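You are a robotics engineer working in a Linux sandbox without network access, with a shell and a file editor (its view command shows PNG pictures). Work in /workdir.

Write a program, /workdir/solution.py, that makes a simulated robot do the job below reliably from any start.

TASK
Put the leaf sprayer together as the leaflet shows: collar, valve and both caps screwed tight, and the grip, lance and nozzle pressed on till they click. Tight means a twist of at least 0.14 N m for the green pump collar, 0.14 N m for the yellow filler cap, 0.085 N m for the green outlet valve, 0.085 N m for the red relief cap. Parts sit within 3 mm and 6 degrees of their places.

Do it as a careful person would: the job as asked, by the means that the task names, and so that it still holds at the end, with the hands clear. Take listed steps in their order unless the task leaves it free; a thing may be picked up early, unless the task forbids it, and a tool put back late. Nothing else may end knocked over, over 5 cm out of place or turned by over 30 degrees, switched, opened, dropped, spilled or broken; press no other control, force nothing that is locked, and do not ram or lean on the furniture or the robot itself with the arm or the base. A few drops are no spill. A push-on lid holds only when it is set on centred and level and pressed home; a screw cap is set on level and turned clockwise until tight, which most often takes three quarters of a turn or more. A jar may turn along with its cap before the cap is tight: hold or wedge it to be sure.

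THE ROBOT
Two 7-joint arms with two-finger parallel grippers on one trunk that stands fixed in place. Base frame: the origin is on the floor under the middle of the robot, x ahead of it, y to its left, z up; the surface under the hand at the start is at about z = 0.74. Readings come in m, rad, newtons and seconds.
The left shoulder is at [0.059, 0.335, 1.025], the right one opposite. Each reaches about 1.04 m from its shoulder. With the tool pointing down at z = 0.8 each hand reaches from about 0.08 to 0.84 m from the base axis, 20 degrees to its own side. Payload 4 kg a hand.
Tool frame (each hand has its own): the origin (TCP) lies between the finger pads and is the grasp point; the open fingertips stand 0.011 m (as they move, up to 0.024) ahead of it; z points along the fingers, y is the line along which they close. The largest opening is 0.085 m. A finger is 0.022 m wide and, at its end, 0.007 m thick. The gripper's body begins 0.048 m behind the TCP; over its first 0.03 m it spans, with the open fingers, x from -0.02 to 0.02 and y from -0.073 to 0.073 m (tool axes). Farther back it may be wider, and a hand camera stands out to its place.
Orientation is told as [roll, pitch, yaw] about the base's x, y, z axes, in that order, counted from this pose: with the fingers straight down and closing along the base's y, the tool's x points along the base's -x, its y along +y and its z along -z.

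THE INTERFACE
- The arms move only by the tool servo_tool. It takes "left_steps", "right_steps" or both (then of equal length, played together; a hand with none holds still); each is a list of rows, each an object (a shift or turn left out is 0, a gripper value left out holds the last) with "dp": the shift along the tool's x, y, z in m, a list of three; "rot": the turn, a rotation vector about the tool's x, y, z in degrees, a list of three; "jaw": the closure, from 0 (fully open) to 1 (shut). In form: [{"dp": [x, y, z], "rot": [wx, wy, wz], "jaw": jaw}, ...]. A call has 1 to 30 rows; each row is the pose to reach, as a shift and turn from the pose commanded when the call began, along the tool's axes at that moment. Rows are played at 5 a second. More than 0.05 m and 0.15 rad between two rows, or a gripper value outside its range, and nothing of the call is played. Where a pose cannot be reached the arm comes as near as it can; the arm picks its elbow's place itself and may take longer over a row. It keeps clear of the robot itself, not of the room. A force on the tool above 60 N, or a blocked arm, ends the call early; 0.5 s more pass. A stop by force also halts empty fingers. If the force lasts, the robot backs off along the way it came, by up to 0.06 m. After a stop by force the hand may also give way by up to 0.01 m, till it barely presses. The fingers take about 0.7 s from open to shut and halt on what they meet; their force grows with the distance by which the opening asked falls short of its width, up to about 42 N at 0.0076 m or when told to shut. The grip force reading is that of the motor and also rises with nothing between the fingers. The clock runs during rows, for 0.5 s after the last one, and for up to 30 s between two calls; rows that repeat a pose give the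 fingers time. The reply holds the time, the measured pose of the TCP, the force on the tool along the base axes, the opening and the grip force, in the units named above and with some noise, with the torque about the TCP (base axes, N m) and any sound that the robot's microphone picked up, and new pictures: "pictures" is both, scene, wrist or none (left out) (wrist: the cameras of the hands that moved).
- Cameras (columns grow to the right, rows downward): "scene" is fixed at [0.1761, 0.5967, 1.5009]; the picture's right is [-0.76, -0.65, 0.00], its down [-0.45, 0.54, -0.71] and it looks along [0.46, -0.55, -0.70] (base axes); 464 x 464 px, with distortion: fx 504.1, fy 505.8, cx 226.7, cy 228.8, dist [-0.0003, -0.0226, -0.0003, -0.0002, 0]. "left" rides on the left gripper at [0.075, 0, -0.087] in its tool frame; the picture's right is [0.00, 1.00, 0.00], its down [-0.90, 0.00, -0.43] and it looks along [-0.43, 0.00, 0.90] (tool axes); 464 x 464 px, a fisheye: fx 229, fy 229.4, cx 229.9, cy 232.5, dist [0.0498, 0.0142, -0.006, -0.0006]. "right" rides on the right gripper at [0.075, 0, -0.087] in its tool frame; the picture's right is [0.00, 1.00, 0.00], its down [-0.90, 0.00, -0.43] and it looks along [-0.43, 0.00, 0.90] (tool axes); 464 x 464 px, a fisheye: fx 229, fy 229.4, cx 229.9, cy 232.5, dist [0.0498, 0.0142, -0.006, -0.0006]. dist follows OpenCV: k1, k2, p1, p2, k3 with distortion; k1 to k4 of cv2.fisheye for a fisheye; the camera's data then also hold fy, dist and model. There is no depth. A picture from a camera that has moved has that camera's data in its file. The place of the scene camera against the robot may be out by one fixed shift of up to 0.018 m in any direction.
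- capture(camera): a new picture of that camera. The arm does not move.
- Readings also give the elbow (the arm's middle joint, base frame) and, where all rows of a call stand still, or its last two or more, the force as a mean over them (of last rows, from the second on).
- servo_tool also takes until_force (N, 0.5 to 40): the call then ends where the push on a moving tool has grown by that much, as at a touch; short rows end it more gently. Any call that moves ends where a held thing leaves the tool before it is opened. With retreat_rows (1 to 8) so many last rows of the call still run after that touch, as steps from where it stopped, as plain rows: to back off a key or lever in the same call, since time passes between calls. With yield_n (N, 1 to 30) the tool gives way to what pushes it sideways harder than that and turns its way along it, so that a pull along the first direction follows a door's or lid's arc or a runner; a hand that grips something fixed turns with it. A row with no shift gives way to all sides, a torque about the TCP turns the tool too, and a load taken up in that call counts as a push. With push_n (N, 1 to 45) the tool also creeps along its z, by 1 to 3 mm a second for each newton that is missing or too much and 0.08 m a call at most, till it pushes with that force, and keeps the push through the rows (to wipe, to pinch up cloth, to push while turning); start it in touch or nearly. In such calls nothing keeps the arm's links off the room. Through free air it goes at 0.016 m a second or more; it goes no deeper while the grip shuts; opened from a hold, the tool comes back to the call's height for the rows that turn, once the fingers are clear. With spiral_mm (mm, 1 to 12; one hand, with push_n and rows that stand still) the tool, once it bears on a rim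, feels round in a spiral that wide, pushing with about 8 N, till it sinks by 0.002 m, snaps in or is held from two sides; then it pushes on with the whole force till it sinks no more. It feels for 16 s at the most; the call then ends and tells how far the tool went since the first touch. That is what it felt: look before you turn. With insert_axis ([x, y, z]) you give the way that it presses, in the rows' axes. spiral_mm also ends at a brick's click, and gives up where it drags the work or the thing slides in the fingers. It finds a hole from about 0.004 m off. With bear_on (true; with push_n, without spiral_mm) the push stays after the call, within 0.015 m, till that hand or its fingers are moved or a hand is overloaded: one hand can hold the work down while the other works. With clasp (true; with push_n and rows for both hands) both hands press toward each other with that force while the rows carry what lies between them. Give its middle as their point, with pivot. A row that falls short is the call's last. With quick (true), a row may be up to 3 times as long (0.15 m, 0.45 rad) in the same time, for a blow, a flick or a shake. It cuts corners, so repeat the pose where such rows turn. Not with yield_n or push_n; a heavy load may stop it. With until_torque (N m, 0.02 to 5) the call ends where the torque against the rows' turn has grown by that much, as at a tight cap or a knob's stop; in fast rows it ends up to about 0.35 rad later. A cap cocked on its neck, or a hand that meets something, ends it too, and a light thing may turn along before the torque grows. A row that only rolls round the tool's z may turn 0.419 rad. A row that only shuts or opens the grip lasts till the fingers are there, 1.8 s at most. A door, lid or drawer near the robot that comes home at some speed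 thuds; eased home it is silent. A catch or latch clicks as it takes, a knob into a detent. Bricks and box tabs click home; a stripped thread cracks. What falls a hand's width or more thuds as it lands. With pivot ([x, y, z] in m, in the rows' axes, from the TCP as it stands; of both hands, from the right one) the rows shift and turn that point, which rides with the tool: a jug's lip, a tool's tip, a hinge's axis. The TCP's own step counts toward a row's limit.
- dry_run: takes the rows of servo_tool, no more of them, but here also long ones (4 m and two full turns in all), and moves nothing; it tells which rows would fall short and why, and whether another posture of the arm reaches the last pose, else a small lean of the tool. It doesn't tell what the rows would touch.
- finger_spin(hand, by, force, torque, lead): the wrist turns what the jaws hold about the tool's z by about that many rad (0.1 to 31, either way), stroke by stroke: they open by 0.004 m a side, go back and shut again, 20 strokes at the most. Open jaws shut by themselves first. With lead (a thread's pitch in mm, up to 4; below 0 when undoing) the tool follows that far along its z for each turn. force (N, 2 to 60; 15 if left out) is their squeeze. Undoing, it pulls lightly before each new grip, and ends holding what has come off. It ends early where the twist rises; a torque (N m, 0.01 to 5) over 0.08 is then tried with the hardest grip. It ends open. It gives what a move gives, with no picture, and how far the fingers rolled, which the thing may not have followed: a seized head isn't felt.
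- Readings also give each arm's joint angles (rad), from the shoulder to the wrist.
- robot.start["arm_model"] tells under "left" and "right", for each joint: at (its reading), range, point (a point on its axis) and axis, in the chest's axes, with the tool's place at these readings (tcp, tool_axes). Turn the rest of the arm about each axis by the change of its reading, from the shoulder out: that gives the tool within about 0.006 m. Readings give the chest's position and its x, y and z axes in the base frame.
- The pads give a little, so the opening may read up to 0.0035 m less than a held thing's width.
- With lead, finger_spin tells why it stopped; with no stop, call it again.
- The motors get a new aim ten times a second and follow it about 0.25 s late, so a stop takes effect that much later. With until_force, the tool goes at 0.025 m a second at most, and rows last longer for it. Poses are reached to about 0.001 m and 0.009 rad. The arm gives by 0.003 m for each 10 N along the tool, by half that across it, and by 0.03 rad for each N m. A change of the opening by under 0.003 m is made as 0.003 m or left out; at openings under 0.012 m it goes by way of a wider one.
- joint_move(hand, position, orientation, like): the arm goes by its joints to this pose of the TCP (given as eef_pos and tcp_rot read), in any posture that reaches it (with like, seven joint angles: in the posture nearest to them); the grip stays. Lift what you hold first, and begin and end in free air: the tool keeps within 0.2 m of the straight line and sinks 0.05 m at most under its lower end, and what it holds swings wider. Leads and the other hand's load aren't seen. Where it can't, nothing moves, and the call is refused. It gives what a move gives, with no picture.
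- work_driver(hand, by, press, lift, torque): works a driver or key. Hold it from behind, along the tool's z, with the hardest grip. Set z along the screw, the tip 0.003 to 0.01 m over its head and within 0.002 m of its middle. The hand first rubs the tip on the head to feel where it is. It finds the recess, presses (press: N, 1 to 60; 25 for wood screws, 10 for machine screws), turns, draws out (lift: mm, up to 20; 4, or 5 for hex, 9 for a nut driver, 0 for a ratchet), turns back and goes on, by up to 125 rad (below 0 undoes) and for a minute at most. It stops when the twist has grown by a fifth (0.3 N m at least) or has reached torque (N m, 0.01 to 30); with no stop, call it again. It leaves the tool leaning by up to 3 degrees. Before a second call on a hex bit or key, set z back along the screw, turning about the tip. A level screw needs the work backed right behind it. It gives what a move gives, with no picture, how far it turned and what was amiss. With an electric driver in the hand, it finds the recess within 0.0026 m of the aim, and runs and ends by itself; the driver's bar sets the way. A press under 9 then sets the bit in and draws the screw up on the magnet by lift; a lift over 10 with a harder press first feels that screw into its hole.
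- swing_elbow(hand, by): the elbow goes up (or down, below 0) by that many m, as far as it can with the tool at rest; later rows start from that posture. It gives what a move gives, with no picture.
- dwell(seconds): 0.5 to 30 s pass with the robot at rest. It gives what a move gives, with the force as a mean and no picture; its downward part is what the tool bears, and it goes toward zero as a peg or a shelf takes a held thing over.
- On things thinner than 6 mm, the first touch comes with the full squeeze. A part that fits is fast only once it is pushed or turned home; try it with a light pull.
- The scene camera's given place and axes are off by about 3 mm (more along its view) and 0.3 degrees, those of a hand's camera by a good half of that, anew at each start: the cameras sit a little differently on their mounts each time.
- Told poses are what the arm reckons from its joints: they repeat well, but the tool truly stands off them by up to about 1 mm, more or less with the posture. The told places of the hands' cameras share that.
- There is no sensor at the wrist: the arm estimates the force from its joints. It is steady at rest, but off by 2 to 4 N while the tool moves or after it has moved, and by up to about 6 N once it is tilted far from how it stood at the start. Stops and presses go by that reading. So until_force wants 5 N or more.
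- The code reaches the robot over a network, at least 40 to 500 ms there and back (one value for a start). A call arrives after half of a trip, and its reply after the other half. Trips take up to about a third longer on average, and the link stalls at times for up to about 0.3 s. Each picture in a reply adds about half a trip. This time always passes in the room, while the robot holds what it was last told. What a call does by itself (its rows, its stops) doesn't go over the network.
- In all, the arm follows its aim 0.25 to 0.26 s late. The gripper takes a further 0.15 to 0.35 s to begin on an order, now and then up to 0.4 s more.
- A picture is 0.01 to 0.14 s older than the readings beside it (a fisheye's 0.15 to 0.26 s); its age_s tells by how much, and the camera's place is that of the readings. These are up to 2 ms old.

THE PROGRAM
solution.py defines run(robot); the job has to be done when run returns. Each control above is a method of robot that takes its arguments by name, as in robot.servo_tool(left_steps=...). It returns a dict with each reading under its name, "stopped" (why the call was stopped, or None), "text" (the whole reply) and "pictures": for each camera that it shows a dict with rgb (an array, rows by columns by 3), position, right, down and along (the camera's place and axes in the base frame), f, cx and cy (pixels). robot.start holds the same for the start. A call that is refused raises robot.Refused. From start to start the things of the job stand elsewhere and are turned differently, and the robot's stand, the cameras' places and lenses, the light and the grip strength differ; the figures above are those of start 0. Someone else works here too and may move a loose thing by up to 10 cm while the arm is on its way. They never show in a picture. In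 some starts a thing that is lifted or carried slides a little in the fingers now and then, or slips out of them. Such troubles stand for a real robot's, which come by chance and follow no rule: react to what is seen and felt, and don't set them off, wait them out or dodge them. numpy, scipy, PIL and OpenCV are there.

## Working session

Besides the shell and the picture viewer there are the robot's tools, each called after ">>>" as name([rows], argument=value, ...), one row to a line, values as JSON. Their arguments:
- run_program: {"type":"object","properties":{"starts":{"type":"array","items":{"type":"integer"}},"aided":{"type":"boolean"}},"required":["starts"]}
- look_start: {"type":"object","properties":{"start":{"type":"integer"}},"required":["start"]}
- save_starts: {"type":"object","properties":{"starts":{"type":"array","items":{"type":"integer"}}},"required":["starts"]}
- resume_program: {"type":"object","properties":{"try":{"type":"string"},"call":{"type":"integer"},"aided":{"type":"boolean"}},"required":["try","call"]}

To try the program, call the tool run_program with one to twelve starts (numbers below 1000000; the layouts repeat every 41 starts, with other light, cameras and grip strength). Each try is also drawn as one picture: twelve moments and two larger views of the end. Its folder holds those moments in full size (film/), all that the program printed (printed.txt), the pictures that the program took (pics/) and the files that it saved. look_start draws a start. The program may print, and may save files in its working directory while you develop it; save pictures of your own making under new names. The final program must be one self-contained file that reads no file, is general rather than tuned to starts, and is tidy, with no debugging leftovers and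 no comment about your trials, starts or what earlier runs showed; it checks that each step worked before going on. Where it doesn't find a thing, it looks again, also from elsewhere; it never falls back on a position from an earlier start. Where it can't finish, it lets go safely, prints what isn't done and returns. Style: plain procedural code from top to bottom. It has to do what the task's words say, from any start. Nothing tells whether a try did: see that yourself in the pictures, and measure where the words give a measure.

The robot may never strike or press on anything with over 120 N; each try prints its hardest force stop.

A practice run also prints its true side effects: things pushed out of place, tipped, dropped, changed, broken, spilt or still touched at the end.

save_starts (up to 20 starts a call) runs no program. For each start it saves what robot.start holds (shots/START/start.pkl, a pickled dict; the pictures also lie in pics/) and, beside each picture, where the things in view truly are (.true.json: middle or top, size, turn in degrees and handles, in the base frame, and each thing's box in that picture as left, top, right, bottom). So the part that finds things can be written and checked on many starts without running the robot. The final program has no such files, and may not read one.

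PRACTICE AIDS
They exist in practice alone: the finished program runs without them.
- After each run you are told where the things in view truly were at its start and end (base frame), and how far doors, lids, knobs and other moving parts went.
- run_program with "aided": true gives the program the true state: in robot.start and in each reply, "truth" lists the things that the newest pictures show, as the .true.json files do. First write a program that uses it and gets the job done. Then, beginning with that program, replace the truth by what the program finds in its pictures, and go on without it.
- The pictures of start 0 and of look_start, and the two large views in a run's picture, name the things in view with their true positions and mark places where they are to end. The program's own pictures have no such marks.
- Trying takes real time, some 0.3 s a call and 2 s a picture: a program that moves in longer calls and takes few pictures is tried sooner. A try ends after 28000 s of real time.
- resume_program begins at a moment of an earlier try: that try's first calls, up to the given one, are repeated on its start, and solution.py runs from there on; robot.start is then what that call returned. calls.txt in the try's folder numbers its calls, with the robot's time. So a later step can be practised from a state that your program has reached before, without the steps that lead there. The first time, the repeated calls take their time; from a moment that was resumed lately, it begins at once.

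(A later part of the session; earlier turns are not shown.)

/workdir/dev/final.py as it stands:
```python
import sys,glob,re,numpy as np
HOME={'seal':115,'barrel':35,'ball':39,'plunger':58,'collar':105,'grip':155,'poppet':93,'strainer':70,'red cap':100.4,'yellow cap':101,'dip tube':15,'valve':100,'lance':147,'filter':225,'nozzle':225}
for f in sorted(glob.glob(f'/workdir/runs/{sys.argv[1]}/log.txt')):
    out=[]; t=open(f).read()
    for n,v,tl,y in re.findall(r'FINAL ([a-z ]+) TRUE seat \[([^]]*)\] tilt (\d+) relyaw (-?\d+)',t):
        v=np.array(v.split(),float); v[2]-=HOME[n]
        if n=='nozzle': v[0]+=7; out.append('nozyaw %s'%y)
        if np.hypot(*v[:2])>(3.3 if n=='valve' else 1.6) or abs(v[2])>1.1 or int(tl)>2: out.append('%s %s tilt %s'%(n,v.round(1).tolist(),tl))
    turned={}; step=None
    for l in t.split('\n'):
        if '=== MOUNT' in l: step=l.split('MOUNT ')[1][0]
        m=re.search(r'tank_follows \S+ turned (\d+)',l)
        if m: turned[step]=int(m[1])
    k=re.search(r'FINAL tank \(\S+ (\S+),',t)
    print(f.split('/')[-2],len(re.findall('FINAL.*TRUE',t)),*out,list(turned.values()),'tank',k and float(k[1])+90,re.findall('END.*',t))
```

>>> run_program(starts=[47,46,54,48,44,45,51,52,64,67], aided=true)

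```text
start 47: the program ran to its end; ended at 1132 s after 486 calls; force stops 0; side effects: none; picture: runs/025_start47/film.png
truly, at the start (base frame, m): pump seal middle [0.468, 0.112, 0.753], turned -15.0 degrees; pump barrel middle [0.67, 0.13, 0.797], turned -90.0 degrees; valve ball middle [0.534, 0.159, 0.758], turned 82.0 degrees; pump plunger middle [0.67, 0.21, 0.803], turned -90.0 degrees; filler strainer middle [0.711, -0.316, 0.775], turned -117.0 degrees; dip tube middle [0.71, -0.4, 0.802], turned -90.0 degrees; nozzle filter middle [0.437, -0.275, 0.749], turned -152.0 degrees; relief poppet middle [0.461, 0.308, 0.763], turned 98.0 degrees; green pump collar middle [0.615, 0.305, 0.765], turned -21.0 degrees; black pump grip middle [0.584, 0.22, 0.763], turned 31.0 degrees; yellow filler cap middle [0.631, -0.496, 0.754], turned 108.0 degrees; green outlet valve middle [0.428, -0.404, 0.753], turned -43.0 degrees; brass lance middle [0.68, 0.29, 0.793], turned -90.0 degrees; orange nozzle middle [0.627, -0.401, 0.759], turned 78.0 degrees; red relief cap middle [0.488, -0.406, 0.763], turned -62.0 degrees; sprayer tank middle [0.61, -0.075, 0.81], turned -90.0 degrees
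truly, at the end (base frame, m): pump plunger middle [0.627, -0.004, 0.861], turned 176.0 degrees; green pump collar middle [0.627, -0.003, 0.87], turned -108.0 degrees; black pump grip middle [0.627, -0.005, 0.918], turned -83.0 degrees; yellow filler cap middle [0.581, -0.112, 0.863], turned 130.0 degrees; green outlet valve middle [0.635, -0.07, 0.878], turned -103.0 degrees; brass lance middle [0.638, -0.071, 0.94], turned -122.0 degrees; orange nozzle middle [0.63, -0.068, 0.991], turned -112.0 degrees; red relief cap middle [0.571, -0.043, 0.863], turned -11.0 degrees; muslin middle [0.547, -0.643, 0.757], its own corners [[0.653, -0.579, 0.741], [0.612, -0.685, 0.741], [0.574, -0.785, 0.761], [0.4, -0.572, 0.741]], 38% lying open
Trouble: the nozzle lies otherwise than it seemed
The sprayer is put together.

start 46: the program ran to its end; ended at 942 s after 523 calls; force stops 0; side effects: none; picture: runs/025_start46/film.png
truly, at the start (base frame, m): pump seal middle [0.558, -0.045, 0.753], turned 153.0 degrees; pump barrel middle [0.664, 0.342, 0.797], turned 82.0 degrees; valve ball middle [0.484, 0.173, 0.749], turned -86.0 degrees; pump plunger middle [0.72, 0.21, 0.803], turned -90.0 degrees; filler strainer middle [0.885, -0.192, 0.766], turned 82.0 degrees; dip tube middle [0.76, -0.4, 0.802], turned -90.0 degrees; nozzle filter middle [0.547, -0.189, 0.758], turned 139.0 degrees; relief poppet middle [0.56, 0.333, 0.763], turned 50.0 degrees; green pump collar middle [0.662, 0.154, 0.765], turned 95.0 degrees; black pump grip middle [0.783, 0.226, 0.763], turned -97.0 degrees; yellow filler cap middle [0.62, -0.407, 0.762], turned -161.0 degrees; green outlet valve middle [0.485, -0.333, 0.753], turned -2.0 degrees; brass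 lance middle [0.73, 0.29, 0.793], turned -90.0 degrees; orange nozzle middle [0.663, -0.252, 0.759], turned 157.0 degrees; red relief cap middle [0.523, -0.485, 0.754], turned 166.0 degrees; sprayer tank middle [0.66, -0.075, 0.81], turned -90.0 degrees
truly, at the end (base frame, m): pump plunger middle [0.663, 0.012, 0.861], turned -172.0 degrees; green pump collar middle [0.663, 0.011, 0.87], turned 43.0 degrees; black pump grip middle [0.664, 0.012, 0.918], turned -153.0 degrees; yellow filler cap middle [0.614, -0.096, 0.863], turned -120.0 degrees; green outlet valve middle [0.67, -0.055, 0.878], turned -116.0 degrees; brass lance middle [0.672, -0.056, 0.94], turned -74.0 degrees; orange nozzle middle [0.666, -0.053, 0.991], turned -114.0 degrees; red relief cap middle [0.606, -0.027, 0.863], turned 158.0 degrees; muslin middle [0.596, -0.644, 0.757], its own corners [[0.703, -0.58, 0.741], [0.662, -0.685, 0.741], [0.623, -0.785, 0.761], [0.449, -0.572, 0.741]], 38% lying open
The sprayer is put together.

start 54: the program ran to its end; ended at 1059 s after 514 calls; force stops 0; side effects: none; picture: runs/025_start54/film.png
truly, at the start (base frame, m): pump seal middle [0.497, -0.085, 0.749], turned 97.0 degrees; pump barrel middle [0.775, -0.061, 0.797], turned -27.0 degrees; valve ball middle [0.466, 0.101, 0.749], turned -176.0 degrees; pump plunger middle [0.72, 0.16, 0.803], turned -90.0 degrees; filler strainer middle [0.862, -0.293, 0.763], turned 75.0 degrees; dip tube middle [0.76, -0.45, 0.802], turned -90.0 degrees; nozzle filter middle [0.567, -0.252, 0.758], turned -70.0 degrees; relief poppet middle [0.585, 0.16, 0.763], turned -75.0 degrees; green pump collar middle [0.674, 0.259, 0.765], turned -72.0 degrees; black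 pump grip middle [0.687, 0.089, 0.764], turned 53.0 degrees; yellow filler cap middle [0.68, -0.293, 0.762], turned 0.0 degrees; green outlet valve middle [0.489, -0.315, 0.758], turned -50.0 degrees; brass lance middle [0.73, 0.24, 0.793], turned -90.0 degrees; orange nozzle middle [0.68, -0.485, 0.759], turned -146.0 degrees; red relief cap middle [0.459, -0.263, 0.754], turned -158.0 degrees; sprayer tank middle [0.66, -0.125, 0.81], turned -90.0 degrees
truly, at the end (base frame, m): green pump collar middle [0.674, -0.047, 0.87], turned -155.0 degrees; black pump grip middle [0.673, -0.047, 0.918], turned 24.0 degrees; yellow filler cap middle [0.642, -0.16, 0.863], turned -1.0 degrees; green outlet valve middle [0.695, -0.113, 0.878], turned 72.0 degrees; brass lance middle [0.693, -0.112, 0.94], turned -90.0 degrees; orange nozzle middle [0.686, -0.11, 0.99], turned -105.0 degrees; red relief cap middle [0.623, -0.093, 0.863], turned -156.0 degrees; muslin middle [0.597, -0.693, 0.757], its own corners [[0.703, -0.629, 0.741], [0.662, -0.735, 0.741], [0.624, -0.835, 0.761], [0.45, -0.622, 0.741]], 38% lying open
Trouble: the grip lies otherwise than it seemed
Trouble: the nozzle lies otherwise than it seemed
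Trouble: the nozzle lies otherwise than it seemed
The sprayer is put together.

start 48: the program ran to its end; ended at 1009 s after 574 calls; force stops 0; side effects: none; picture: runs/025_start48/film.png
truly, at the start (base frame, m): pump seal middle [0.492, -0.034, 0.744], turned -158.0 degrees; pump barrel middle [0.691, 0.247, 0.797], turned 22.0 degrees; valve ball middle [0.471, 0.18, 0.749], turned -118.0 degrees; pump plunger middle [0.77, 0.21, 0.803], turned -90.0 degrees; filler strainer middle [0.767, -0.316, 0.775], turned -170.0 degrees; dip tube middle [0.81, -0.4, 0.802], turned -90.0 degrees; nozzle filter middle [0.511, -0.156, 0.749], turned -175.0 degrees; relief poppet middle [0.606, 0.223, 0.763], turned 43.0 degrees; green pump collar middle [0.7, 0.132, 0.765], turned 104.0 degrees; black pump grip middle [0.713, 0.404, 0.755], turned -91.0 degrees; yellow filler cap middle [0.739, -0.418, 0.762], turned -112.0 degrees; green outlet valve middle [0.586, -0.317, 0.763], turned -106.0 degrees; brass lance middle [0.78, 0.29, 0.793], turned -90.0 degrees; orange nozzle middle [0.741, -0.503, 0.75], turned -80.0 degrees; red relief cap middle [0.538, -0.234, 0.754], turned -90.0 degrees; sprayer tank middle [0.71, -0.075, 0.81], turned -90.0 degrees
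truly, at the end (base frame, m): nozzle filter middle [0.727, -0.069, 0.983], turned 126.0 degrees; green pump collar middle [0.713, -0.002, 0.87], turned 56.0 degrees; black pump grip middle [0.715, -0.002, 0.918], turned -109.0 degrees; yellow filler cap middle [0.673, -0.113, 0.863], turned -125.0 degrees; green outlet valve middle [0.725, -0.067, 0.878], turned -133.0 degrees; brass lance middle [0.727, -0.069, 0.94], turned -100.0 degrees; orange nozzle middle [0.721, -0.066, 0.99], turned -110.0 degrees; red relief cap middle [0.659, -0.044, 0.863], turned -27.0 degrees; muslin middle [0.647, -0.643, 0.757], its own corners [[0.753, -0.579, 0.741], [0.712, -0.685, 0.741], [0.674, -0.785, 0.761], [0.5, -0.572, 0.741]], 38% lying open
Trouble: the strainer is not where it was
Trouble: the nozzle lies otherwise than it seemed
The sprayer is put together.

start 44: the program ran to its end; ended at 1013 s after 514 calls; force stops 0; side effects: none; picture: runs/025_start44/film.png
truly, at the start (base frame, m): pump seal middle [0.499, 0.139, 0.75], turned 147.0 degrees; pump barrel middle [0.781, 0.391, 0.797], turned 12.0 degrees; valve ball middle [0.527, 0.33, 0.758], turned -6.0 degrees; pump plunger middle [0.72, 0.26, 0.803], turned -90.0 degrees; filler strainer middle [0.771, -0.01, 0.775], turned 162.0 degrees; dip tube middle [0.76, -0.35, 0.802], turned -90.0 degrees; nozzle filter middle [0.489, -0.355, 0.749], turned -90.0 degrees; relief poppet middle [0.553, 0.394, 0.763], turned -17.0 degrees; green pump collar middle [0.634, 0.152, 0.765], turned 154.0 degrees; black pump grip middle [0.784, 0.122, 0.763], turned -146.0 degrees; yellow filler cap middle [0.663, -0.409, 0.761], turned -1.0 degrees; green outlet valve middle [0.484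, -0.268, 0.753], turned 153.0 degrees; brass lance middle [0.73, 0.34, 0.793], turned -90.0 degrees; orange nozzle middle [0.605, -0.327, 0.759], turned 155.0 degrees; red relief cap middle [0.57, -0.414, 0.754], turned 104.0 degrees; sprayer tank middle [0.66, -0.025, 0.81], turned -90.0 degrees
truly, at the end (base frame, m): nozzle filter middle [0.684, -0.008, 0.983], turned -43.0 degrees; green pump collar middle [0.665, 0.058, 0.87], turned 124.0 degrees; black pump grip middle [0.667, 0.059, 0.918], turned -129.0 degrees; yellow filler cap middle [0.634, -0.056, 0.863], turned 73.0 degrees; green outlet valve middle [0.682, -0.007, 0.878], turned -107.0 degrees; orange nozzle middle [0.678, -0.006, 0.991], turned -102.0 degrees; red relief cap middle [0.615, 0.012, 0.863], turned 163.0 degrees; muslin middle [0.597, -0.593, 0.757], its own corners [[0.703, -0.529, 0.741], [0.662, -0.635, 0.741], [0.624, -0.735, 0.761], [0.45, -0.522, 0.741]], 38% lying open
The sprayer is put together.

start 45: the program ran to its end; ended at 1092 s after 483 calls; force stops 0; side effects: none; picture: runs/025_start45/film.png
truly, at the start (base frame, m): pump seal middle [0.465, -0.087, 0.753], turned -158.0 degrees; pump barrel middle [0.67, 0.13, 0.797], turned -90.0 degrees; valve ball middle [0.466, 0.278, 0.758], turned -168.0 degrees; pump plunger middle [0.67, 0.21, 0.803], turned -90.0 degrees; filler strainer middle [0.735, -0.301, 0.775], turned -45.0 degrees; dip tube middle [0.71, -0.4, 0.802], turned -90.0 degrees; nozzle filter middle [0.494, -0.315, 0.758], turned 61.0 degrees; relief poppet middle [0.408, 0.169, 0.754], turned -30.0 degrees; green pump collar middle [0.607, 0.323, 0.765], turned -135.0 degrees; black pump grip middle [0.62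, 0.244, 0.763], turned -175.0 degrees; yellow filler cap middle [0.613, -0.304, 0.762], turned -36.0 degrees; green outlet valve middle [0.477, -0.172, 0.762], turned 10.0 degrees; brass lance middle [0.68, 0.29, 0.793], turned -90.0 degrees; orange nozzle middle [0.634, -0.485, 0.75], turned -65.0 degrees; red relief cap middle [0.507, -0.227, 0.763], turned 29.0 degrees; sprayer tank middle [0.61, -0.075, 0.81], turned -90.0 degrees
truly, at the end (base frame, m): green pump collar middle [0.627, 0.001, 0.87], turned 142.0 degrees; black pump grip middle [0.627, 0.0, 0.918], turned 109.0 degrees; yellow filler cap middle [0.582, -0.108, 0.863], turned -50.0 degrees; green outlet valve middle [0.637, -0.064, 0.878], turned -149.0 degrees; brass lance middle [0.638, -0.066, 0.94], turned -87.0 degrees; orange nozzle middle [0.632, -0.063, 0.991], turned -113.0 degrees; red relief cap middle [0.572, -0.038, 0.863], turned 53.0 degrees; muslin middle [0.546, -0.644, 0.757], its own corners [[0.653, -0.58, 0.741], [0.612, -0.685, 0.741], [0.573, -0.785, 0.761], [0.399, -0.572, 0.741]], 38% lying open
The sprayer is put together.

start 51: the program ran to its end; ended at 955 s after 505 calls; force stops 0; side effects: none; picture: runs/025_start51/film.png
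truly, at the start (base frame, m): pump seal middle [0.452, 0.062, 0.75], turned -114.0 degrees; pump barrel middle [0.56, 0.403, 0.758], turned -163.0 degrees; valve ball middle [0.502, 0.235, 0.758], turned 14.0 degrees; pump plunger middle [0.67, 0.21, 0.803], turned -90.0 degrees; filler strainer middle [0.808, -0.439, 0.766], turned 147.0 degrees; dip tube middle [0.71, -0.4, 0.802], turned -90.0 degrees; nozzle filter middle [0.552, -0.381, 0.758], turned 96.0 degrees; relief poppet middle [0.543, 0.329, 0.763], turned -81.0 degrees; green pump collar middle [0.573, 0.23, 0.765], turned -147.0 degrees; black pump grip middle [0.585, 0.12, 0.763], turned -90.0 degrees; yellow filler cap middle [0.63, -0.35, 0.762], turned -90.0 degrees; green outlet valve middle [0.475, -0.183, 0.762], turned 140.0 degrees; brass lance middle [0.68, 0.29, 0.793], turned -90.0 degrees; orange nozzle middle [0.639, -0.252, 0.759], turned 40.0 degrees; red relief cap middle [0.51, -0.485, 0.754], turned 7.0 degrees; sprayer tank middle [0.61, -0.075, 0.81], turned -90.0 degrees
truly, at the end (base frame, m): pump plunger middle [0.626, 0.004, 0.861], turned 133.0 degrees; green pump collar middle [0.625, 0.005, 0.87], turned 144.0 degrees; black pump grip middle [0.626, 0.003, 0.918], turned -152.0 degrees; yellow filler cap middle [0.594, -0.109, 0.863], turned -58.0 degrees; green outlet valve middle [0.643, -0.06, 0.878], turned -106.0 degrees; brass lance middle [0.645, -0.061, 0.94], turned -135.0 degrees; orange nozzle middle [0.637, -0.059, 0.99], turned -103.0 degrees; red relief cap middle [0.575, -0.042, 0.863], turned 12.0 degrees; muslin middle [0.547, -0.643, 0.756], its own corners [[0.653, -0.58, 0.741], [0.612, -0.685, 0.741], [0.574, -0.787, 0.758], [0.398, -0.571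, 0.741]], 38% lying open
The sprayer is put together.

start 52: the program ran to its end; ended at 1105 s after 497 calls; force stops 0; side effects: none; picture: runs/025_start52/film.png
truly, at the start (base frame, m): pump seal middle [0.37, 0.019, 0.744], turned -46.0 degrees; pump barrel middle [0.723, 0.495, 0.788], turned 146.0 degrees; valve ball middle [0.436, 0.317, 0.749], turned -23.0 degrees; pump plunger middle [0.67, 0.31, 0.803], turned -90.0 degrees; filler strainer middle [0.712, -0.201, 0.775], turned 70.0 degrees; dip tube middle [0.71, -0.3, 0.802], turned -90.0 degrees; nozzle filter middle [0.48, -0.242, 0.758], turned -135.0 degrees; relief poppet middle [0.382, 0.256, 0.754], turned 178.0 degrees; green pump collar middle [0.589, 0.457, 0.764], turned 114.0 degrees; black pump grip middle [0.735, 0.102, 0.763], turned 114.0 degrees; yellow filler cap middle [0.695, -0.397, 0.754], turned 130.0 degrees; green outlet valve middle [0.486, -0.149, 0.762], turned 48.0 degrees; brass lance middle [0.68, 0.39, 0.793], turned -90.0 degrees; orange nozzle middle [0.578, -0.16, 0.766], turned -90.0 degrees; red relief cap middle [0.386, -0.102, 0.754], turned 63.0 degrees; sprayer tank middle [0.61, 0.025, 0.81], turned -90.0 degrees
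truly, at the end (base frame, m): green pump collar middle [0.618, 0.103, 0.87], turned -7.0 degrees; black pump grip middle [0.619, 0.102, 0.918], turned 52.0 degrees; yellow filler cap middle [0.58, -0.008, 0.863], turned 136.0 degrees; green outlet valve middle [0.631, 0.037, 0.878], turned -103.0 degrees; brass lance middle [0.633, 0.037, 0.94], turned -178.0 degrees; orange nozzle middle [0.627, 0.039, 0.991], turned -109.0 degrees; red relief cap middle [0.565, 0.06, 0.863], turned 101.0 degrees; muslin middle [0.547, -0.543, 0.757], its own corners [[0.653, -0.479, 0.741], [0.612, -0.585, 0.741], [0.574, -0.685, 0.761], [0.4, -0.472, 0.741]], 38% lying open
Trouble: the grip lies otherwise than it seemed
The sprayer is put together.

start 64: the program ran to its end; ended at 996 s after 524 calls; force stops 0; side effects: none; picture: runs/025_start64/film.png
truly, at the start (base frame, m): pump seal middle [0.53, 0.15, 0.753], turned -155.0 degrees; pump barrel middle [0.774, 0.389, 0.797], turned 77.0 degrees; valve ball middle [0.527, 0.244, 0.758], turned -15.0 degrees; pump plunger middle [0.72, 0.26, 0.803], turned -90.0 degrees; filler strainer middle [0.774, -0.274, 0.775], turned -113.0 degrees; dip tube middle [0.76, -0.35, 0.802], turned -90.0 degrees; nozzle filter middle [0.543, -0.319, 0.758], turned 31.0 degrees; relief poppet middle [0.579, 0.213, 0.763], turned 126.0 degrees; green pump collar middle [0.659, 0.247, 0.765], turned 4.0 degrees; black pump grip middle [0.78, 0.254, 0.763], turned -64.0 degrees; yellow filler cap middle [0.644, -0.325, 0.762], turned -12.0 degrees; green outlet valve middle [0.584, -0.417, 0.753], turned -109.0 degrees; brass lance middle [0.73, 0.34, 0.793], turned -90.0 degrees; orange nozzle middle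 [0.605, -0.221, 0.759], turned 179.0 degrees; red relief cap middle [0.535, -0.204, 0.763], turned -98.0 degrees; sprayer tank middle [0.66, -0.025, 0.81], turned -90.0 degrees
truly, at the end (base frame, m): pump plunger middle [0.673, 0.054, 0.861], turned -171.0 degrees; nozzle filter middle [0.685, -0.013, 0.983], turned 43.0 degrees; green pump collar middle [0.673, 0.054, 0.87], turned -26.0 degrees; black pump grip middle [0.674, 0.054, 0.918], turned -102.0 degrees; yellow filler cap middle [0.63, -0.056, 0.863], turned 13.0 degrees; green outlet valve middle [0.683, -0.013, 0.878], turned -78.0 degrees; brass lance middle [0.685, -0.013, 0.94], turned -116.0 degrees; orange nozzle middle [0.679, -0.01, 0.99], turned -110.0 degrees; red relief cap middle [0.618, 0.013, 0.863], turned -74.0 degrees; muslin middle [0.597, -0.593, 0.757], its own corners [[0.703, -0.529, 0.741], [0.662, -0.635, 0.741], [0.624, -0.735, 0.761], [0.45, -0.522, 0.741]], 38% lying open
The sprayer is put together.

start 67: the program ran to its end; ended at 1198 s after 548 calls; force stops 0; side effects: none; picture: runs/025_start67/film.png
truly, at the start (base frame, m): pump seal middle [0.56, 0.07, 0.753], turned -90.0 degrees; pump barrel middle [0.754, 0.108, 0.797], turned -109.0 degrees; valve ball middle [0.375, 0.122, 0.749], turned 90.0 degrees; pump plunger middle [0.72, 0.16, 0.803], turned -90.0 degrees; filler strainer middle [0.86, -0.176, 0.762], turned -79.0 degrees; dip tube middle [0.76, -0.45, 0.802], turned -90.0 degrees; nozzle filter middle [0.525, -0.315, 0.758], turned 154.0 degrees; relief poppet middle [0.579, 0.258, 0.763], turned -127.0 degrees; green pump collar middle [0.772, 0.014, 0.765], turned 34.0 degrees; black pump grip middle [0.714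, 0.29, 0.763], turned 117.0 degrees; yellow filler cap middle [0.669, -0.512, 0.76], turned -55.0 degrees; green outlet valve middle [0.474, -0.181, 0.756], turned 177.0 degrees; brass lance middle [0.73, 0.24, 0.793], turned -90.0 degrees; orange nozzle middle [0.653, -0.352, 0.759], turned 30.0 degrees; red relief cap middle [0.43, -0.245, 0.754], turned -50.0 degrees
truly, at the end (base frame, m): pump plunger middle [0.684, -0.048, 0.861], turned -165.0 degrees; green pump collar middle [0.684, -0.047, 0.87], turned -19.0 degrees; black pump grip middle [0.684, -0.048, 0.918], turned 161.0 degrees; yellow filler cap middle [0.643, -0.158, 0.863], turned 9.0 degrees; green outlet valve middle [0.697, -0.117, 0.878], turned -26.0 degrees; brass lance middle [0.698, -0.114, 0.94], turned -59.0 degrees; orange nozzle middle [0.692, -0.111, 0.99], turned -119.0 degrees; red relief cap middle [0.63, -0.089, 0.863], turned -117.0 degrees; muslin middle [0.597, -0.693, 0.757], its own corners [[0.703, -0.629, 0.741], [0.662, -0.735, 0.741], [0.624, -0.835, 0.761], [0.45, -0.622, 0.741]], 38% lying open
Trouble: the plunger has slipped
Trouble: the nozzle lies otherwise than it seemed
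Trouble: the nozzle cannot be set down in this grasp
Trouble: the nozzle cannot be set down in this grasp
solution.py:2067: UserWarning: Gimbal lock detected. Setting third angle to zero since it is not possible to uniquely determine all angles.
  try: r=f(*a,**k)
The sprayer is put together.
```

```bash
cd /workdir; python dev/final.py '025*'; grep -c "LEANT\|HEADROOM" runs/025*/log.txt | tr '\n' ' '; echo; grep -h "LEANT\|HEADROOM" runs/025*/log.txt; grep " joint " runs/025*/log.txt | cut -c1-200; sed -n '/MOUNT nozzle/,$p' runs/025_start67/log.txt | grep -v "picture\|track_tank" | cut -c1-200 | head -120
```

```text
025_start44 15 ball [-1.6, -1.8, 0.0] tilt 6 nozyaw 4 [723, 727, 726, 732] tank -16.0 ['END real 2493 cpu 142']
025_start45 15 ball [0.1, 1.7, 0.0] tilt 1 nozyaw -1 [733, 727, 726, 724] tank -22.0 ['END real 2619 cpu 128']
025_start46 15 ball [-2.1, -0.1, 0.0] tilt 23 nozyaw 0 [726, 736, 726, 742] tank -24.0 ['END real 2421 cpu 136']
025_start47 15 ball [-0.1, 1.2, 0.0] tilt 5 grip [0.2, -2.0, -0.1] tilt 1 nozyaw 1 nozzle [-1.5, -0.8, 0.4] tilt 5 [725, 727, 726, 722] tank -23.0 ['END real 2661 cpu 132']
025_start48 13 nozyaw 0 [743, 744, 724, 754] tank -20.0 ['END real 2468 cpu 137']
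025_start51 15 ball [1.0, 1.7, 0.0] tilt 9 grip [1.8, -1.2, -0.1] tilt 1 filter [0.7, -0.1, -0.1] tilt 4 nozyaw 2 nozzle [-0.6, -0.3, -0.6] tilt 7 [727, 740, 730, 747] tank -15.0 ['END real 2474 cpu 138']
025_start52 15 ball [-1.5, 0.6, 0.0] tilt 2 nozyaw 0 [727, 731, 724, 735] tank -19.0 ['END real 2679 cpu 133']
025_start54 15 ball [2.2, 1.0, 0.0] tilt 18 nozyaw 0 [724, 727, 724, 723] tank -15.0 ['END real 2602 cpu 134']
025_start64 15 ball [0.4, -0.9, 0.0] tilt 4 grip [2.3, -0.1, -0.1] tilt 1 nozyaw 1 [725, 728, 724, 727] tank -21.0 ['END real 2475 cpu 131']
025_start67 15 ball [1.2, 1.0, 0.0] tilt 90 nozyaw -9 [726, 732, 726, 712] tank -20.0 ['END real 2708 cpu 148']
runs/025_start44/log.txt:0 runs/025_start45/log.txt:0 runs/025_start46/log.txt:0 runs/025_start47/log.txt:0 runs/025_start48/log.txt:0 runs/025_start51/log.txt:0 runs/025_start52/log.txt:0 runs/025_start54/log.txt:0 runs/025_start64/log.txt:0 runs/025_start67/log.txt:0 
runs/025_start47/log.txt:   9.4   #2 joint l 0  p [-147.9  607.7  251.6] sl 0 yaw 179.9 F [-1.1 -0.6  2. ] Tz 0.05 w 85.2 q [ 0.4 -0.   1.3  2.1]  
runs/025_start52/log.txt:   9.7   #2 joint l 0  p [-124.8  510.4  250.9] sl 0 yaw -180.0 F [0.5 0.  1.3] Tz -0.16 w 85.2 q [0.4 0.  1.3 2.1]  
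runs/025_start67/log.txt:1138.7  #522 joint r 0  p [ 42.  -16.3 355.8] sl 90 yaw 1.1 F [ 0.6  1.2 -1.1] Tz 0.18 w 23.7 q [ 1.1 -0.   1.7  2. ]  
1015.6 === MOUNT nozzle call 478
1015.6 plan_move right slant 34 lean 56 w 24+16 cpu 0.6
1015.6 > take nozzle
1015.6  > park left
1022.9   #479 servo l 23  p [-405.1  555.7  250.8] sl 0 yaw -90.1 F [-0.9 -1.8  1.2] Tz 0.10 w 23.1 q [ 0.5 -0.3  1.3  0.4]  
1025.9  #480 servo r 11  p [  93.4 -258.3   65.9] sl 34 yaw 28.9 F [-2.1  0.3 -0.4] Tz -0.03 w 39.9 q [ 1.3 -0.2  1.8  2.3]  
1025.9  look_closely True sup 0.81 err [-0.   0.6 -0.5] tilt 90/90 yaw 29/29 cpu 1.4
1025.9  TROUBLE in take the nozzle lies otherwise than it seemed
1025.9 > recover nozzle
1025.9  > relocate_tank
1034.6   #482 servo r 22  p [-13.5 -11.9 225.4] sl 0 yaw -69.9 F [-1.2 -1.5  0.3] Tz 0.13 w 39.9 q [0.8 0.2 1.5 0.1]  
1034.6  > check_seat filter
1034.6   look_at_seat True [-0.4  0.1  0.1] tilt 0.4 sup 0.81 TRUE seat [  1.   -1.4 224.9] tilt 0 relyaw -83 cpu 0.0
1034.6 === MOUNT nozzle call 483
1034.6 plan_move right slant 34 lean 56 w 24+16 cpu 0.4
1034.6 > take nozzle
1040.6  #484 servo r 17  p [  91.7 -258.7   66.9] sl 34 yaw -150.8 F [-1.   0.  -0.4] Tz -0.20 w 39.9 q [ 1.3  0.3  1.8 -0.7]  
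1040.6  look_closely True sup 0.77 err [ 0.2  1.  -0.3] tilt 90/90 yaw 29/29 cpu 1.4
1045.7  #486 servo r 12 {'until_force': 7} p [  72.2 -241.3   30.3] sl 34 yaw -151.3 F [ 0.3 -0.4 -0.2] Tz -0.01 w 39.9 q [ 1.2  0.3  1.6 -0.6]  
1047.0  #487 servo r 1  p [  72.2 -241.4   30. ] sl 34 yaw -151.3 F [ 0.1 -0.3 -0.2] Tz -0.02 w 23.1 q [ 1.2  0.3  1.6 -0.6]  
1048.7 #488 servo r 4  p [  72.  -242.4   64.8] sl 34 yaw -151.3 F [-1.   0.2 -0.9] Tz -0.09 w 23.1 q [ 1.2  0.3  1.7 -0.6]  
1048.7 > insert right nozzle
1056.0  #489 servo r 26  p [ 42.5 -21.6 297. ] sl 55 yaw -5.7 F [-0.9 -0.1 -1.4] Tz -0.08 w 23.1 q [ 0.9 -0.3  1.4  1.6]  
1057.4  #490 servo r 3  p [ 41.5 -16.  275.9] sl 56 yaw -3.2 F [-0.3 -0.4 -0.7] Tz 0.20 w 23.1 q [ 0.9 -0.3  1.3  1.8]  
1057.4  look_in_hand sup 0.23 moved [ 0.7 -0.  -0.3] [-0. -0.  0.] err [-1.  -9.8  1. ] tilt 0/38 yaw 159/-115 | before err [ -1.  -10.    0.2] tilt 0/38 yaw 159/-115
1061.8  #492 servo r 16 {'until_force': 7} p [ 41.4 -15.9 250.5] sl 56 yaw -2.4 F [-0.6  0.4  0.5] Tz 0.10 w 23.1 q [ 0.9 -0.3  1.3  1.8]  STOP stopped in row 15 (right hand): the force on the tool ch
1061.8  lower z 235.8 cpu 0.0
1061.8  > feel_for_hole right
1063.4   #493 servo r 4  p [ 41.2 -16.6 250.2] sl 56 yaw -2.4 F [1.4 1.3 5. ] Tz 0.19 w 23.1 q [ 0.9 -0.3  1.3  1.8]  
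1065.1   #494 servo r 4  p [ 41.5 -15.5 250. ] sl 56 yaw -2.5 F [-1.1 -1.4  6.4] Tz 0.04 w 23.1 q [ 0.9 -0.3  1.3  1.8]  
1066.7   #495 servo r 4  p [ 40.4 -16.1 250.2] sl 56 yaw -2.5 F [2.8 1.4 5.2] Tz 0.08 w 23.1 q [ 0.9 -0.3  1.3  1.8]  
1068.3   #496 servo r 4  p [ 41.3 -16.6 250.1] sl 56 yaw -2.3 F [0.5 2.5 5.5] Tz 0.12 w 23.1 q [ 0.9 -0.3  1.3  1.8]  
1069.9   #497 servo r 4  p [ 42.5 -15.7 250. ] sl 56 yaw -2.3 F [-2.2  0.   5.7] Tz 0.10 w 23.1 q [ 0.9 -0.3  1.3  1.8]  
1071.5   #498 servo r 4  p [ 42.1 -14.9 249.9] sl 56 yaw -2.5 F [-0.3 -2.3  5.2] Tz 0.08 w 23.1 q [ 0.9 -0.3  1.3  1.8]  
1073.1   #499 servo r 4  p [ 40.2 -15.  250.2] sl 56 yaw -2.6 F [3.  0.  4.9] Tz 0.11 w 23.1 q [ 0.9 -0.3  1.3  1.8]  
1074.2   #500 servo r 1  p [ 41.3 -16.4 250.3] sl 56 yaw -2.5 F [-0.3  1.1  0. ] Tz 0.06 w 23.1 q [ 0.9 -0.3  1.3  1.8]  
1074.2  feel_for_hole None cpu 0.0
1075.4  #501 servo r 2  p [ 40.8 -16.2 266.4] sl 56 yaw -2.6 F [-1.9  0.2 -1.4] Tz -0.24 w 23.1 q [ 0.9 -0.3  1.3  1.8]  
1076.6  #502 servo r 2  p [ 40.7 -15.8 273.6] sl 56 yaw -2.6 F [ 1.  -0.1 -1.5] Tz 0.07 w 23.1 q [ 0.9 -0.3  1.3  1.8]  
1076.6  look_in_hand sup 0.37 moved [0.8 0.1 7.6] [-16.1   7.2  11. ] err [ 1.1 -2.4 -2.4] tilt 7/38 yaw 141/-114 | before err [-0.9 -9.6  0.6] tilt 0/38 yaw 160/-114
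1076.6  TROUBLE in insert the nozzle cannot be set down in this grasp
1076.6 > recover nozzle
1076.6  > put_away right
1084.0   #504 servo r 26  p [-244.8   26.5   56.1] sl 46 yaw 38.8 F [-1.5 -0.9  0. ] Tz 0.17 w 23.1 q [1.1 0.  1.6 1.2]  
1086.4   #505 servo r 8 {'until_force': 7} p [-244.9   26.6   34.5] sl 46 yaw 38.9 F [-0.9 -1.2  0.6] Tz 0.18 w 23.1 q [1.2 0.  1.5 1.2]  STOP stopped in row 8 (right hand): the force on the tool chan
1087.8   #506 servo r 1  p [-244.9   26.6   34.5] sl 46 yaw 38.9 F [-0.8 -1.   0.1] Tz 0.18 w 31.2 q [1.2 0.  1.5 1.2]  
1089.4   #507 servo r 4  p [-263.4   53.2   65.5] sl 46 yaw 38.7 F [-1.4 -0.2  0.1] Tz 0.20 w 31.2 q [1.2 0.  1.7 1.2]  
1089.4  > relocate_tank
1097.0   #508 servo r 26  p [-13.4 -11.7 224.3] sl 0 yaw -70.0 F [-0.6  0.1 -0.7] Tz -0.03 w 31.2 q [0.8 0.2 1.5 0.1]  
1097.0  > check_seat filter
1097.0   look_at_seat True [-0.5  0.1  0. ] tilt 0.5 sup 0.81 TRUE seat [  1.   -1.4 224.9] tilt 0 relyaw -88 cpu 0.0
1097.0 === MOUNT nozzle call 509
1097.0 > search_round nozzle
1100.5  #510 servo r 9  p [-243.    -3.1  182.7] sl 0 yaw -9.8 F [-0.9 -1.3  0. ] Tz -0.02 w 31.2 q [ 0.5 -0.1  1.1  0.7]  
1100.5  search_parts missing [] cpu 0.9
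1106.2  #512 servo r 17  p [-250.8  -14.   121.7] sl 12 yaw 90.4 F [-2.6 -0.9 -1. ] Tz -0.05 w 31.2 q [ 0.5 -0.5  0.6  2.1]  
1106.2  search_parts missing [] cpu 5.1
1106.2 plan_move right slant 44 lean 90 w 24+16 cpu 0.4
1106.2 > take nozzle
1116.4  #514 servo r 16  p [-282.7   26.8   60.5] sl 44 yaw 34.3 F [-1.3 -1.4  1.2] Tz 0.37 w 40.5 q [1.  0.  1.3 0.7]  
1116.4  look_closely True sup 0.61 err [ 0.4 -0.1  0.2] tilt 135/132 yaw -132/156 cpu 0.9
1121.0  #516 servo r 12 {'until_force': 7} p [-255.7    9.4   28.9] sl 45 yaw 32.3 F [-1.7  0.4  0.5] Tz 0.26 w 40.5 q [1.1 0.1 1.3 0.7]  
1122.4  #517 servo r 1  p [-255.9    9.6   29.7] sl 45 yaw 32.4 F [-1.7 -0.6  0.7] Tz 0.33 w 24.0 q [1.1 0.1 1.3 0.7]  
1124.0 #518 servo r 4  p [-256.1    9.4   64.7] sl 45 yaw 32.4 F [-3.  -0.4 -0.8] Tz 0.42 w 24.0 q [1.  0.  1.3 0.7]  
1124.0 > insert right nozzle
1128.9  #519 servo r 30  p [-266.7  -21.3  305.6] sl 28 yaw 26.9 F [-1.3  0.8  0.5] Tz 0.16 w 23.7 q [ 0.8 -0.1  2.   1.3]  
1130.3  #520 servo r 3  p [-214.8  -63.8  312.6] sl 28 yaw 26.7 F [-2.7 -0.3 -0.4] Tz 0.22 w 23.7 q [ 0.7 -0.1  2.   1.4]  
1133.1  #521 servo r 4  p [-214.4  -64.4  327.3] sl 4 yaw 27.4 F [-1.2 -0.2 -0.3] Tz -0.12 w 23.7 q [ 0.3 -0.1  1.5  1.4]  
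1138.7  #522 joint r 0  p [ 42.  -16.3 355.8] sl 90 yaw 1.1 F [ 0.6  1.2 -1.1] Tz 0.18 w 23.7 q [ 1.1 -0.   1.7  2. ]  
1140.3  #523 servo r 4  p [ 41.9 -16.3 265.6] sl 90 yaw 1.2 F [-1.   0.8 -0.5] Tz -0.05 w 23.7 q [1.2 0.  1.7 2.2]  
1140.3  look_in_hand sup 0.49 moved [0.3 0.2 0.1] [-0.1  0.   0. ] err [ 0.4  1.4 -1. ] tilt 0/3 yaw 159/-111 | before err [ 0.3  1.3 -1.2] tilt 0/3 yaw 159/-111
1145.7  #525 servo r 16 {'until_force': 7} p [ 41.9 -15.6 235.5] sl 90 yaw 1.2 F [0.3 1.6 0.7] Tz 0.12 w 23.7 q [ 1.2 -0.   1.7  2.2]  STOP stopped in row 16 (right hand): the force on the tool change
1145.7  lower z 229.8 cpu 0.0
1147.1 #526 servo r 1  p [ 41.9 -15.6 235.5] sl 90 yaw 1.2 F [ 0.2  1.5 -0.6] Tz 0.11 w 31.5 q [ 1.2 -0.   1.7  2.2]  
1148.7 #527 servo r 4  p [ 59.4 -57.8 235.8] sl 90 yaw 1.2 F [ 1.2  1.1 -2. ] Tz 0.34 w 31.5 q [ 1.3 -0.   1.8  2.2]  
1148.7 plan_move right slant 8 lean 8 w 24+16 cpu 0.3
1148.7 > take nozzle
1154.5  #528 servo r 21  p [ 27.4   0.3 289.6] sl 8 yaw 69.5 F [-0.4 -0.3  0.3] Tz 0.09 w 40.5 q [0.9 0.5 1.7 2.6]  
1154.5  look_at_spout True sup 0.61 err [-0.1  0.1 -1. ] tilt 0/3 yaw 167/-111 exact yaw 167.4 cpu 0.3
1158.2  #530 servo r 11 {'until_force': 7} p [ 32.6   0.4 245.9] sl 8 yaw 77.6 F [-0.3 -1.2  0.2] Tz -0.02 w 40.5 q [0.9 0.5 1.5 2.7]  
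1159.8  #531 servo r 1  p [ 32.9   0.1 246.3] sl 8 yaw 77.6 F [-0.5 -1.4  0. ] Tz -0.02 w 23.7 q [0.9 0.5 1.5 2.7]  
1161.4 #532 servo r 4  p [ 33.    0.7 246.6] sl 8 yaw 69.5 F [-1.1  0.   2.3] Tz 0.06 w 23.7 q [0.9 0.6 1.5 2.6]  
1161.4 > press right
1163.4  #533 servo r 6  p [ 32.7   0.2 244.2] sl 8 yaw 69.6 F [-0.8 -1.4 12.1] Tz 0.10 w 23.7 q [0.9 0.6 1.5 2.6]  
1165.6  #534 servo r 6  p [ 32.8   0.3 239.4] sl 8 yaw 69.6 F [ 0.2 -0.5 18.6] Tz 0.15 w 23.7 q [0.9 0.5 1.5 2.6] HEARD snap 
1167.2  #535 servo r 4  p [ 32.8   0.5 239.6] sl 8 yaw 69.6 F [-1.2 -0.6  3.1] Tz 0.18 w 23.7 q [0.9 0.5 1.5 2.6]  
1167.2 press True cpu 0.0
1168.6 #536 servo r 1  p [ 32.7   0.4 239. ] sl 8 yaw 69.6 F [-1.   0.3  0.4] Tz 0.16 w 32.4 q [0.9 0.5 1.5 2.6]  
1170.3 #537 servo r 4  p [ 26.6  -0.3 283.7] sl 8 yaw 69.6 F [-0.5 -0.4  0.3] Tz 0.02 w 32.4 q [0.9 0.5 1.6 2.6]  
1170.3 > park left
1171.5  #538 servo l 2  p [-404.9  554.8  251.1] sl 0 yaw -90.1 F [ 0.3 -0.8  0.9] Tz 0.17 w 23.1 q [ 0.5 -0.3  1.3  0.4]  
1171.5 > park right
1176.5  #539 servo r 19  p [ -11.4 -493.2  250.3] sl 0 yaw 0.2 F [-1.5 -0.3  0.2] Tz -0.14 w 32.4 q [0.5 0.8 1.3 2.4]  
1180.4 #540 servo r 15  p [-34.8 -45.5 311.7] sl 24 yaw 72.6 F [-0.7 -0.1 -1.7] Tz -0.01 w 32.4 q [0.4 0.5 0.9 2.7]  
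1180.4 > park right
1184.7  #542 servo r 15  p [ -10.5 -493.7  250.8] sl 0 yaw 0.1 F [-0.5 -0.1  0.5] Tz -0.05 w 32.4 q [0.5 0.8 1.3 2.4]  
1189.4 #543 servo l 19  p [-58.1   2.9 310.3] sl 24 yaw 12.6 F [-0.5 -1.5  0.5] Tz 0.21 w 23.1 q [ 0.6  0.   1.1 -2.4]  
1191.5 #545 servo l 4  p [-85.6  15.6 297.8] sl 36 yaw 34.1 F [-0.7 -1.9  1.7] Tz 0.18 w 23.1 q [ 0.4  0.1  0.6 -2.6]  
1191.5 FINAL seal TRUE seat [  0.6  -0.3 115.4] tilt 0 relyaw -26
1191.5 FINAL barrel TRUE seat [ 0.6 -0.3 35.4] tilt 0 relyaw -43
1191.5 FINAL ball TRUE seat [ 1.2  1.  39. ] tilt 90 relyaw 105
1191.5 FINAL plunger TRUE seat [ 0.6 -0.3 57.9] tilt 1 relyaw -55
1191.5 FINAL collar TRUE seat [  0.2   0.7 104.9] tilt 0 relyaw 91
1191.5 FINAL grip TRUE seat [  0.6  -0.3 154.9] tilt 1 relyaw -89
1191.5 FINAL poppet TRUE seat [-0.1  0.7 93.4] tilt 0 relyaw -53
1191.5 FINAL strainer TRUE seat [-0.3  0.3 70.4] tilt 0 relyaw -145
1191.5 FINAL red cap TRUE seat [ -0.1   0.7 100.4] tilt 0 relyaw -7
1191.5 FINAL yellow cap TRUE seat [ -0.3   0.3 100.9] tilt 0 relyaw 119
1191.5 FINAL dip tube TRUE seat [ 0.3  0.5 15.4] tilt 0 relyaw 56
1191.5 FINAL valve TRUE seat [ 0.4 -2.7 99.9] tilt 0 relyaw 84
1191.5 FINAL lance TRUE seat [  0.3   0.5 146.9] tilt 0 relyaw 51
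1191.5 FINAL filter TRUE seat [  0.6  -0.5 224.9] tilt 0 relyaw -86
1191.5 FINAL nozzle TRUE seat [ -6.4   1.3 224.4] tilt 0 relyaw -9
1191.5 FINAL tank (91.0, -110.0, 104.9)
1191.5 > park left
1196.7  #547 servo l 19  p [-405.9  554.8  250.9] sl 0 yaw -19.9 F [-0.6 -0.9  0.2] Tz 0.11 w 23.1 q [ 0.4  0.   1.3 -0.7]  
1196.7 > park right
1197.9  #548 servo r 2  p [ -10.6 -493.5  250.7] sl 0 yaw 0.1 F [-0.9  0.6  0.2] Tz 0.04 w 32.4 q [0.5 0.8 1.3 2.4]  
1197.9 END real 2708 cpu 148
```

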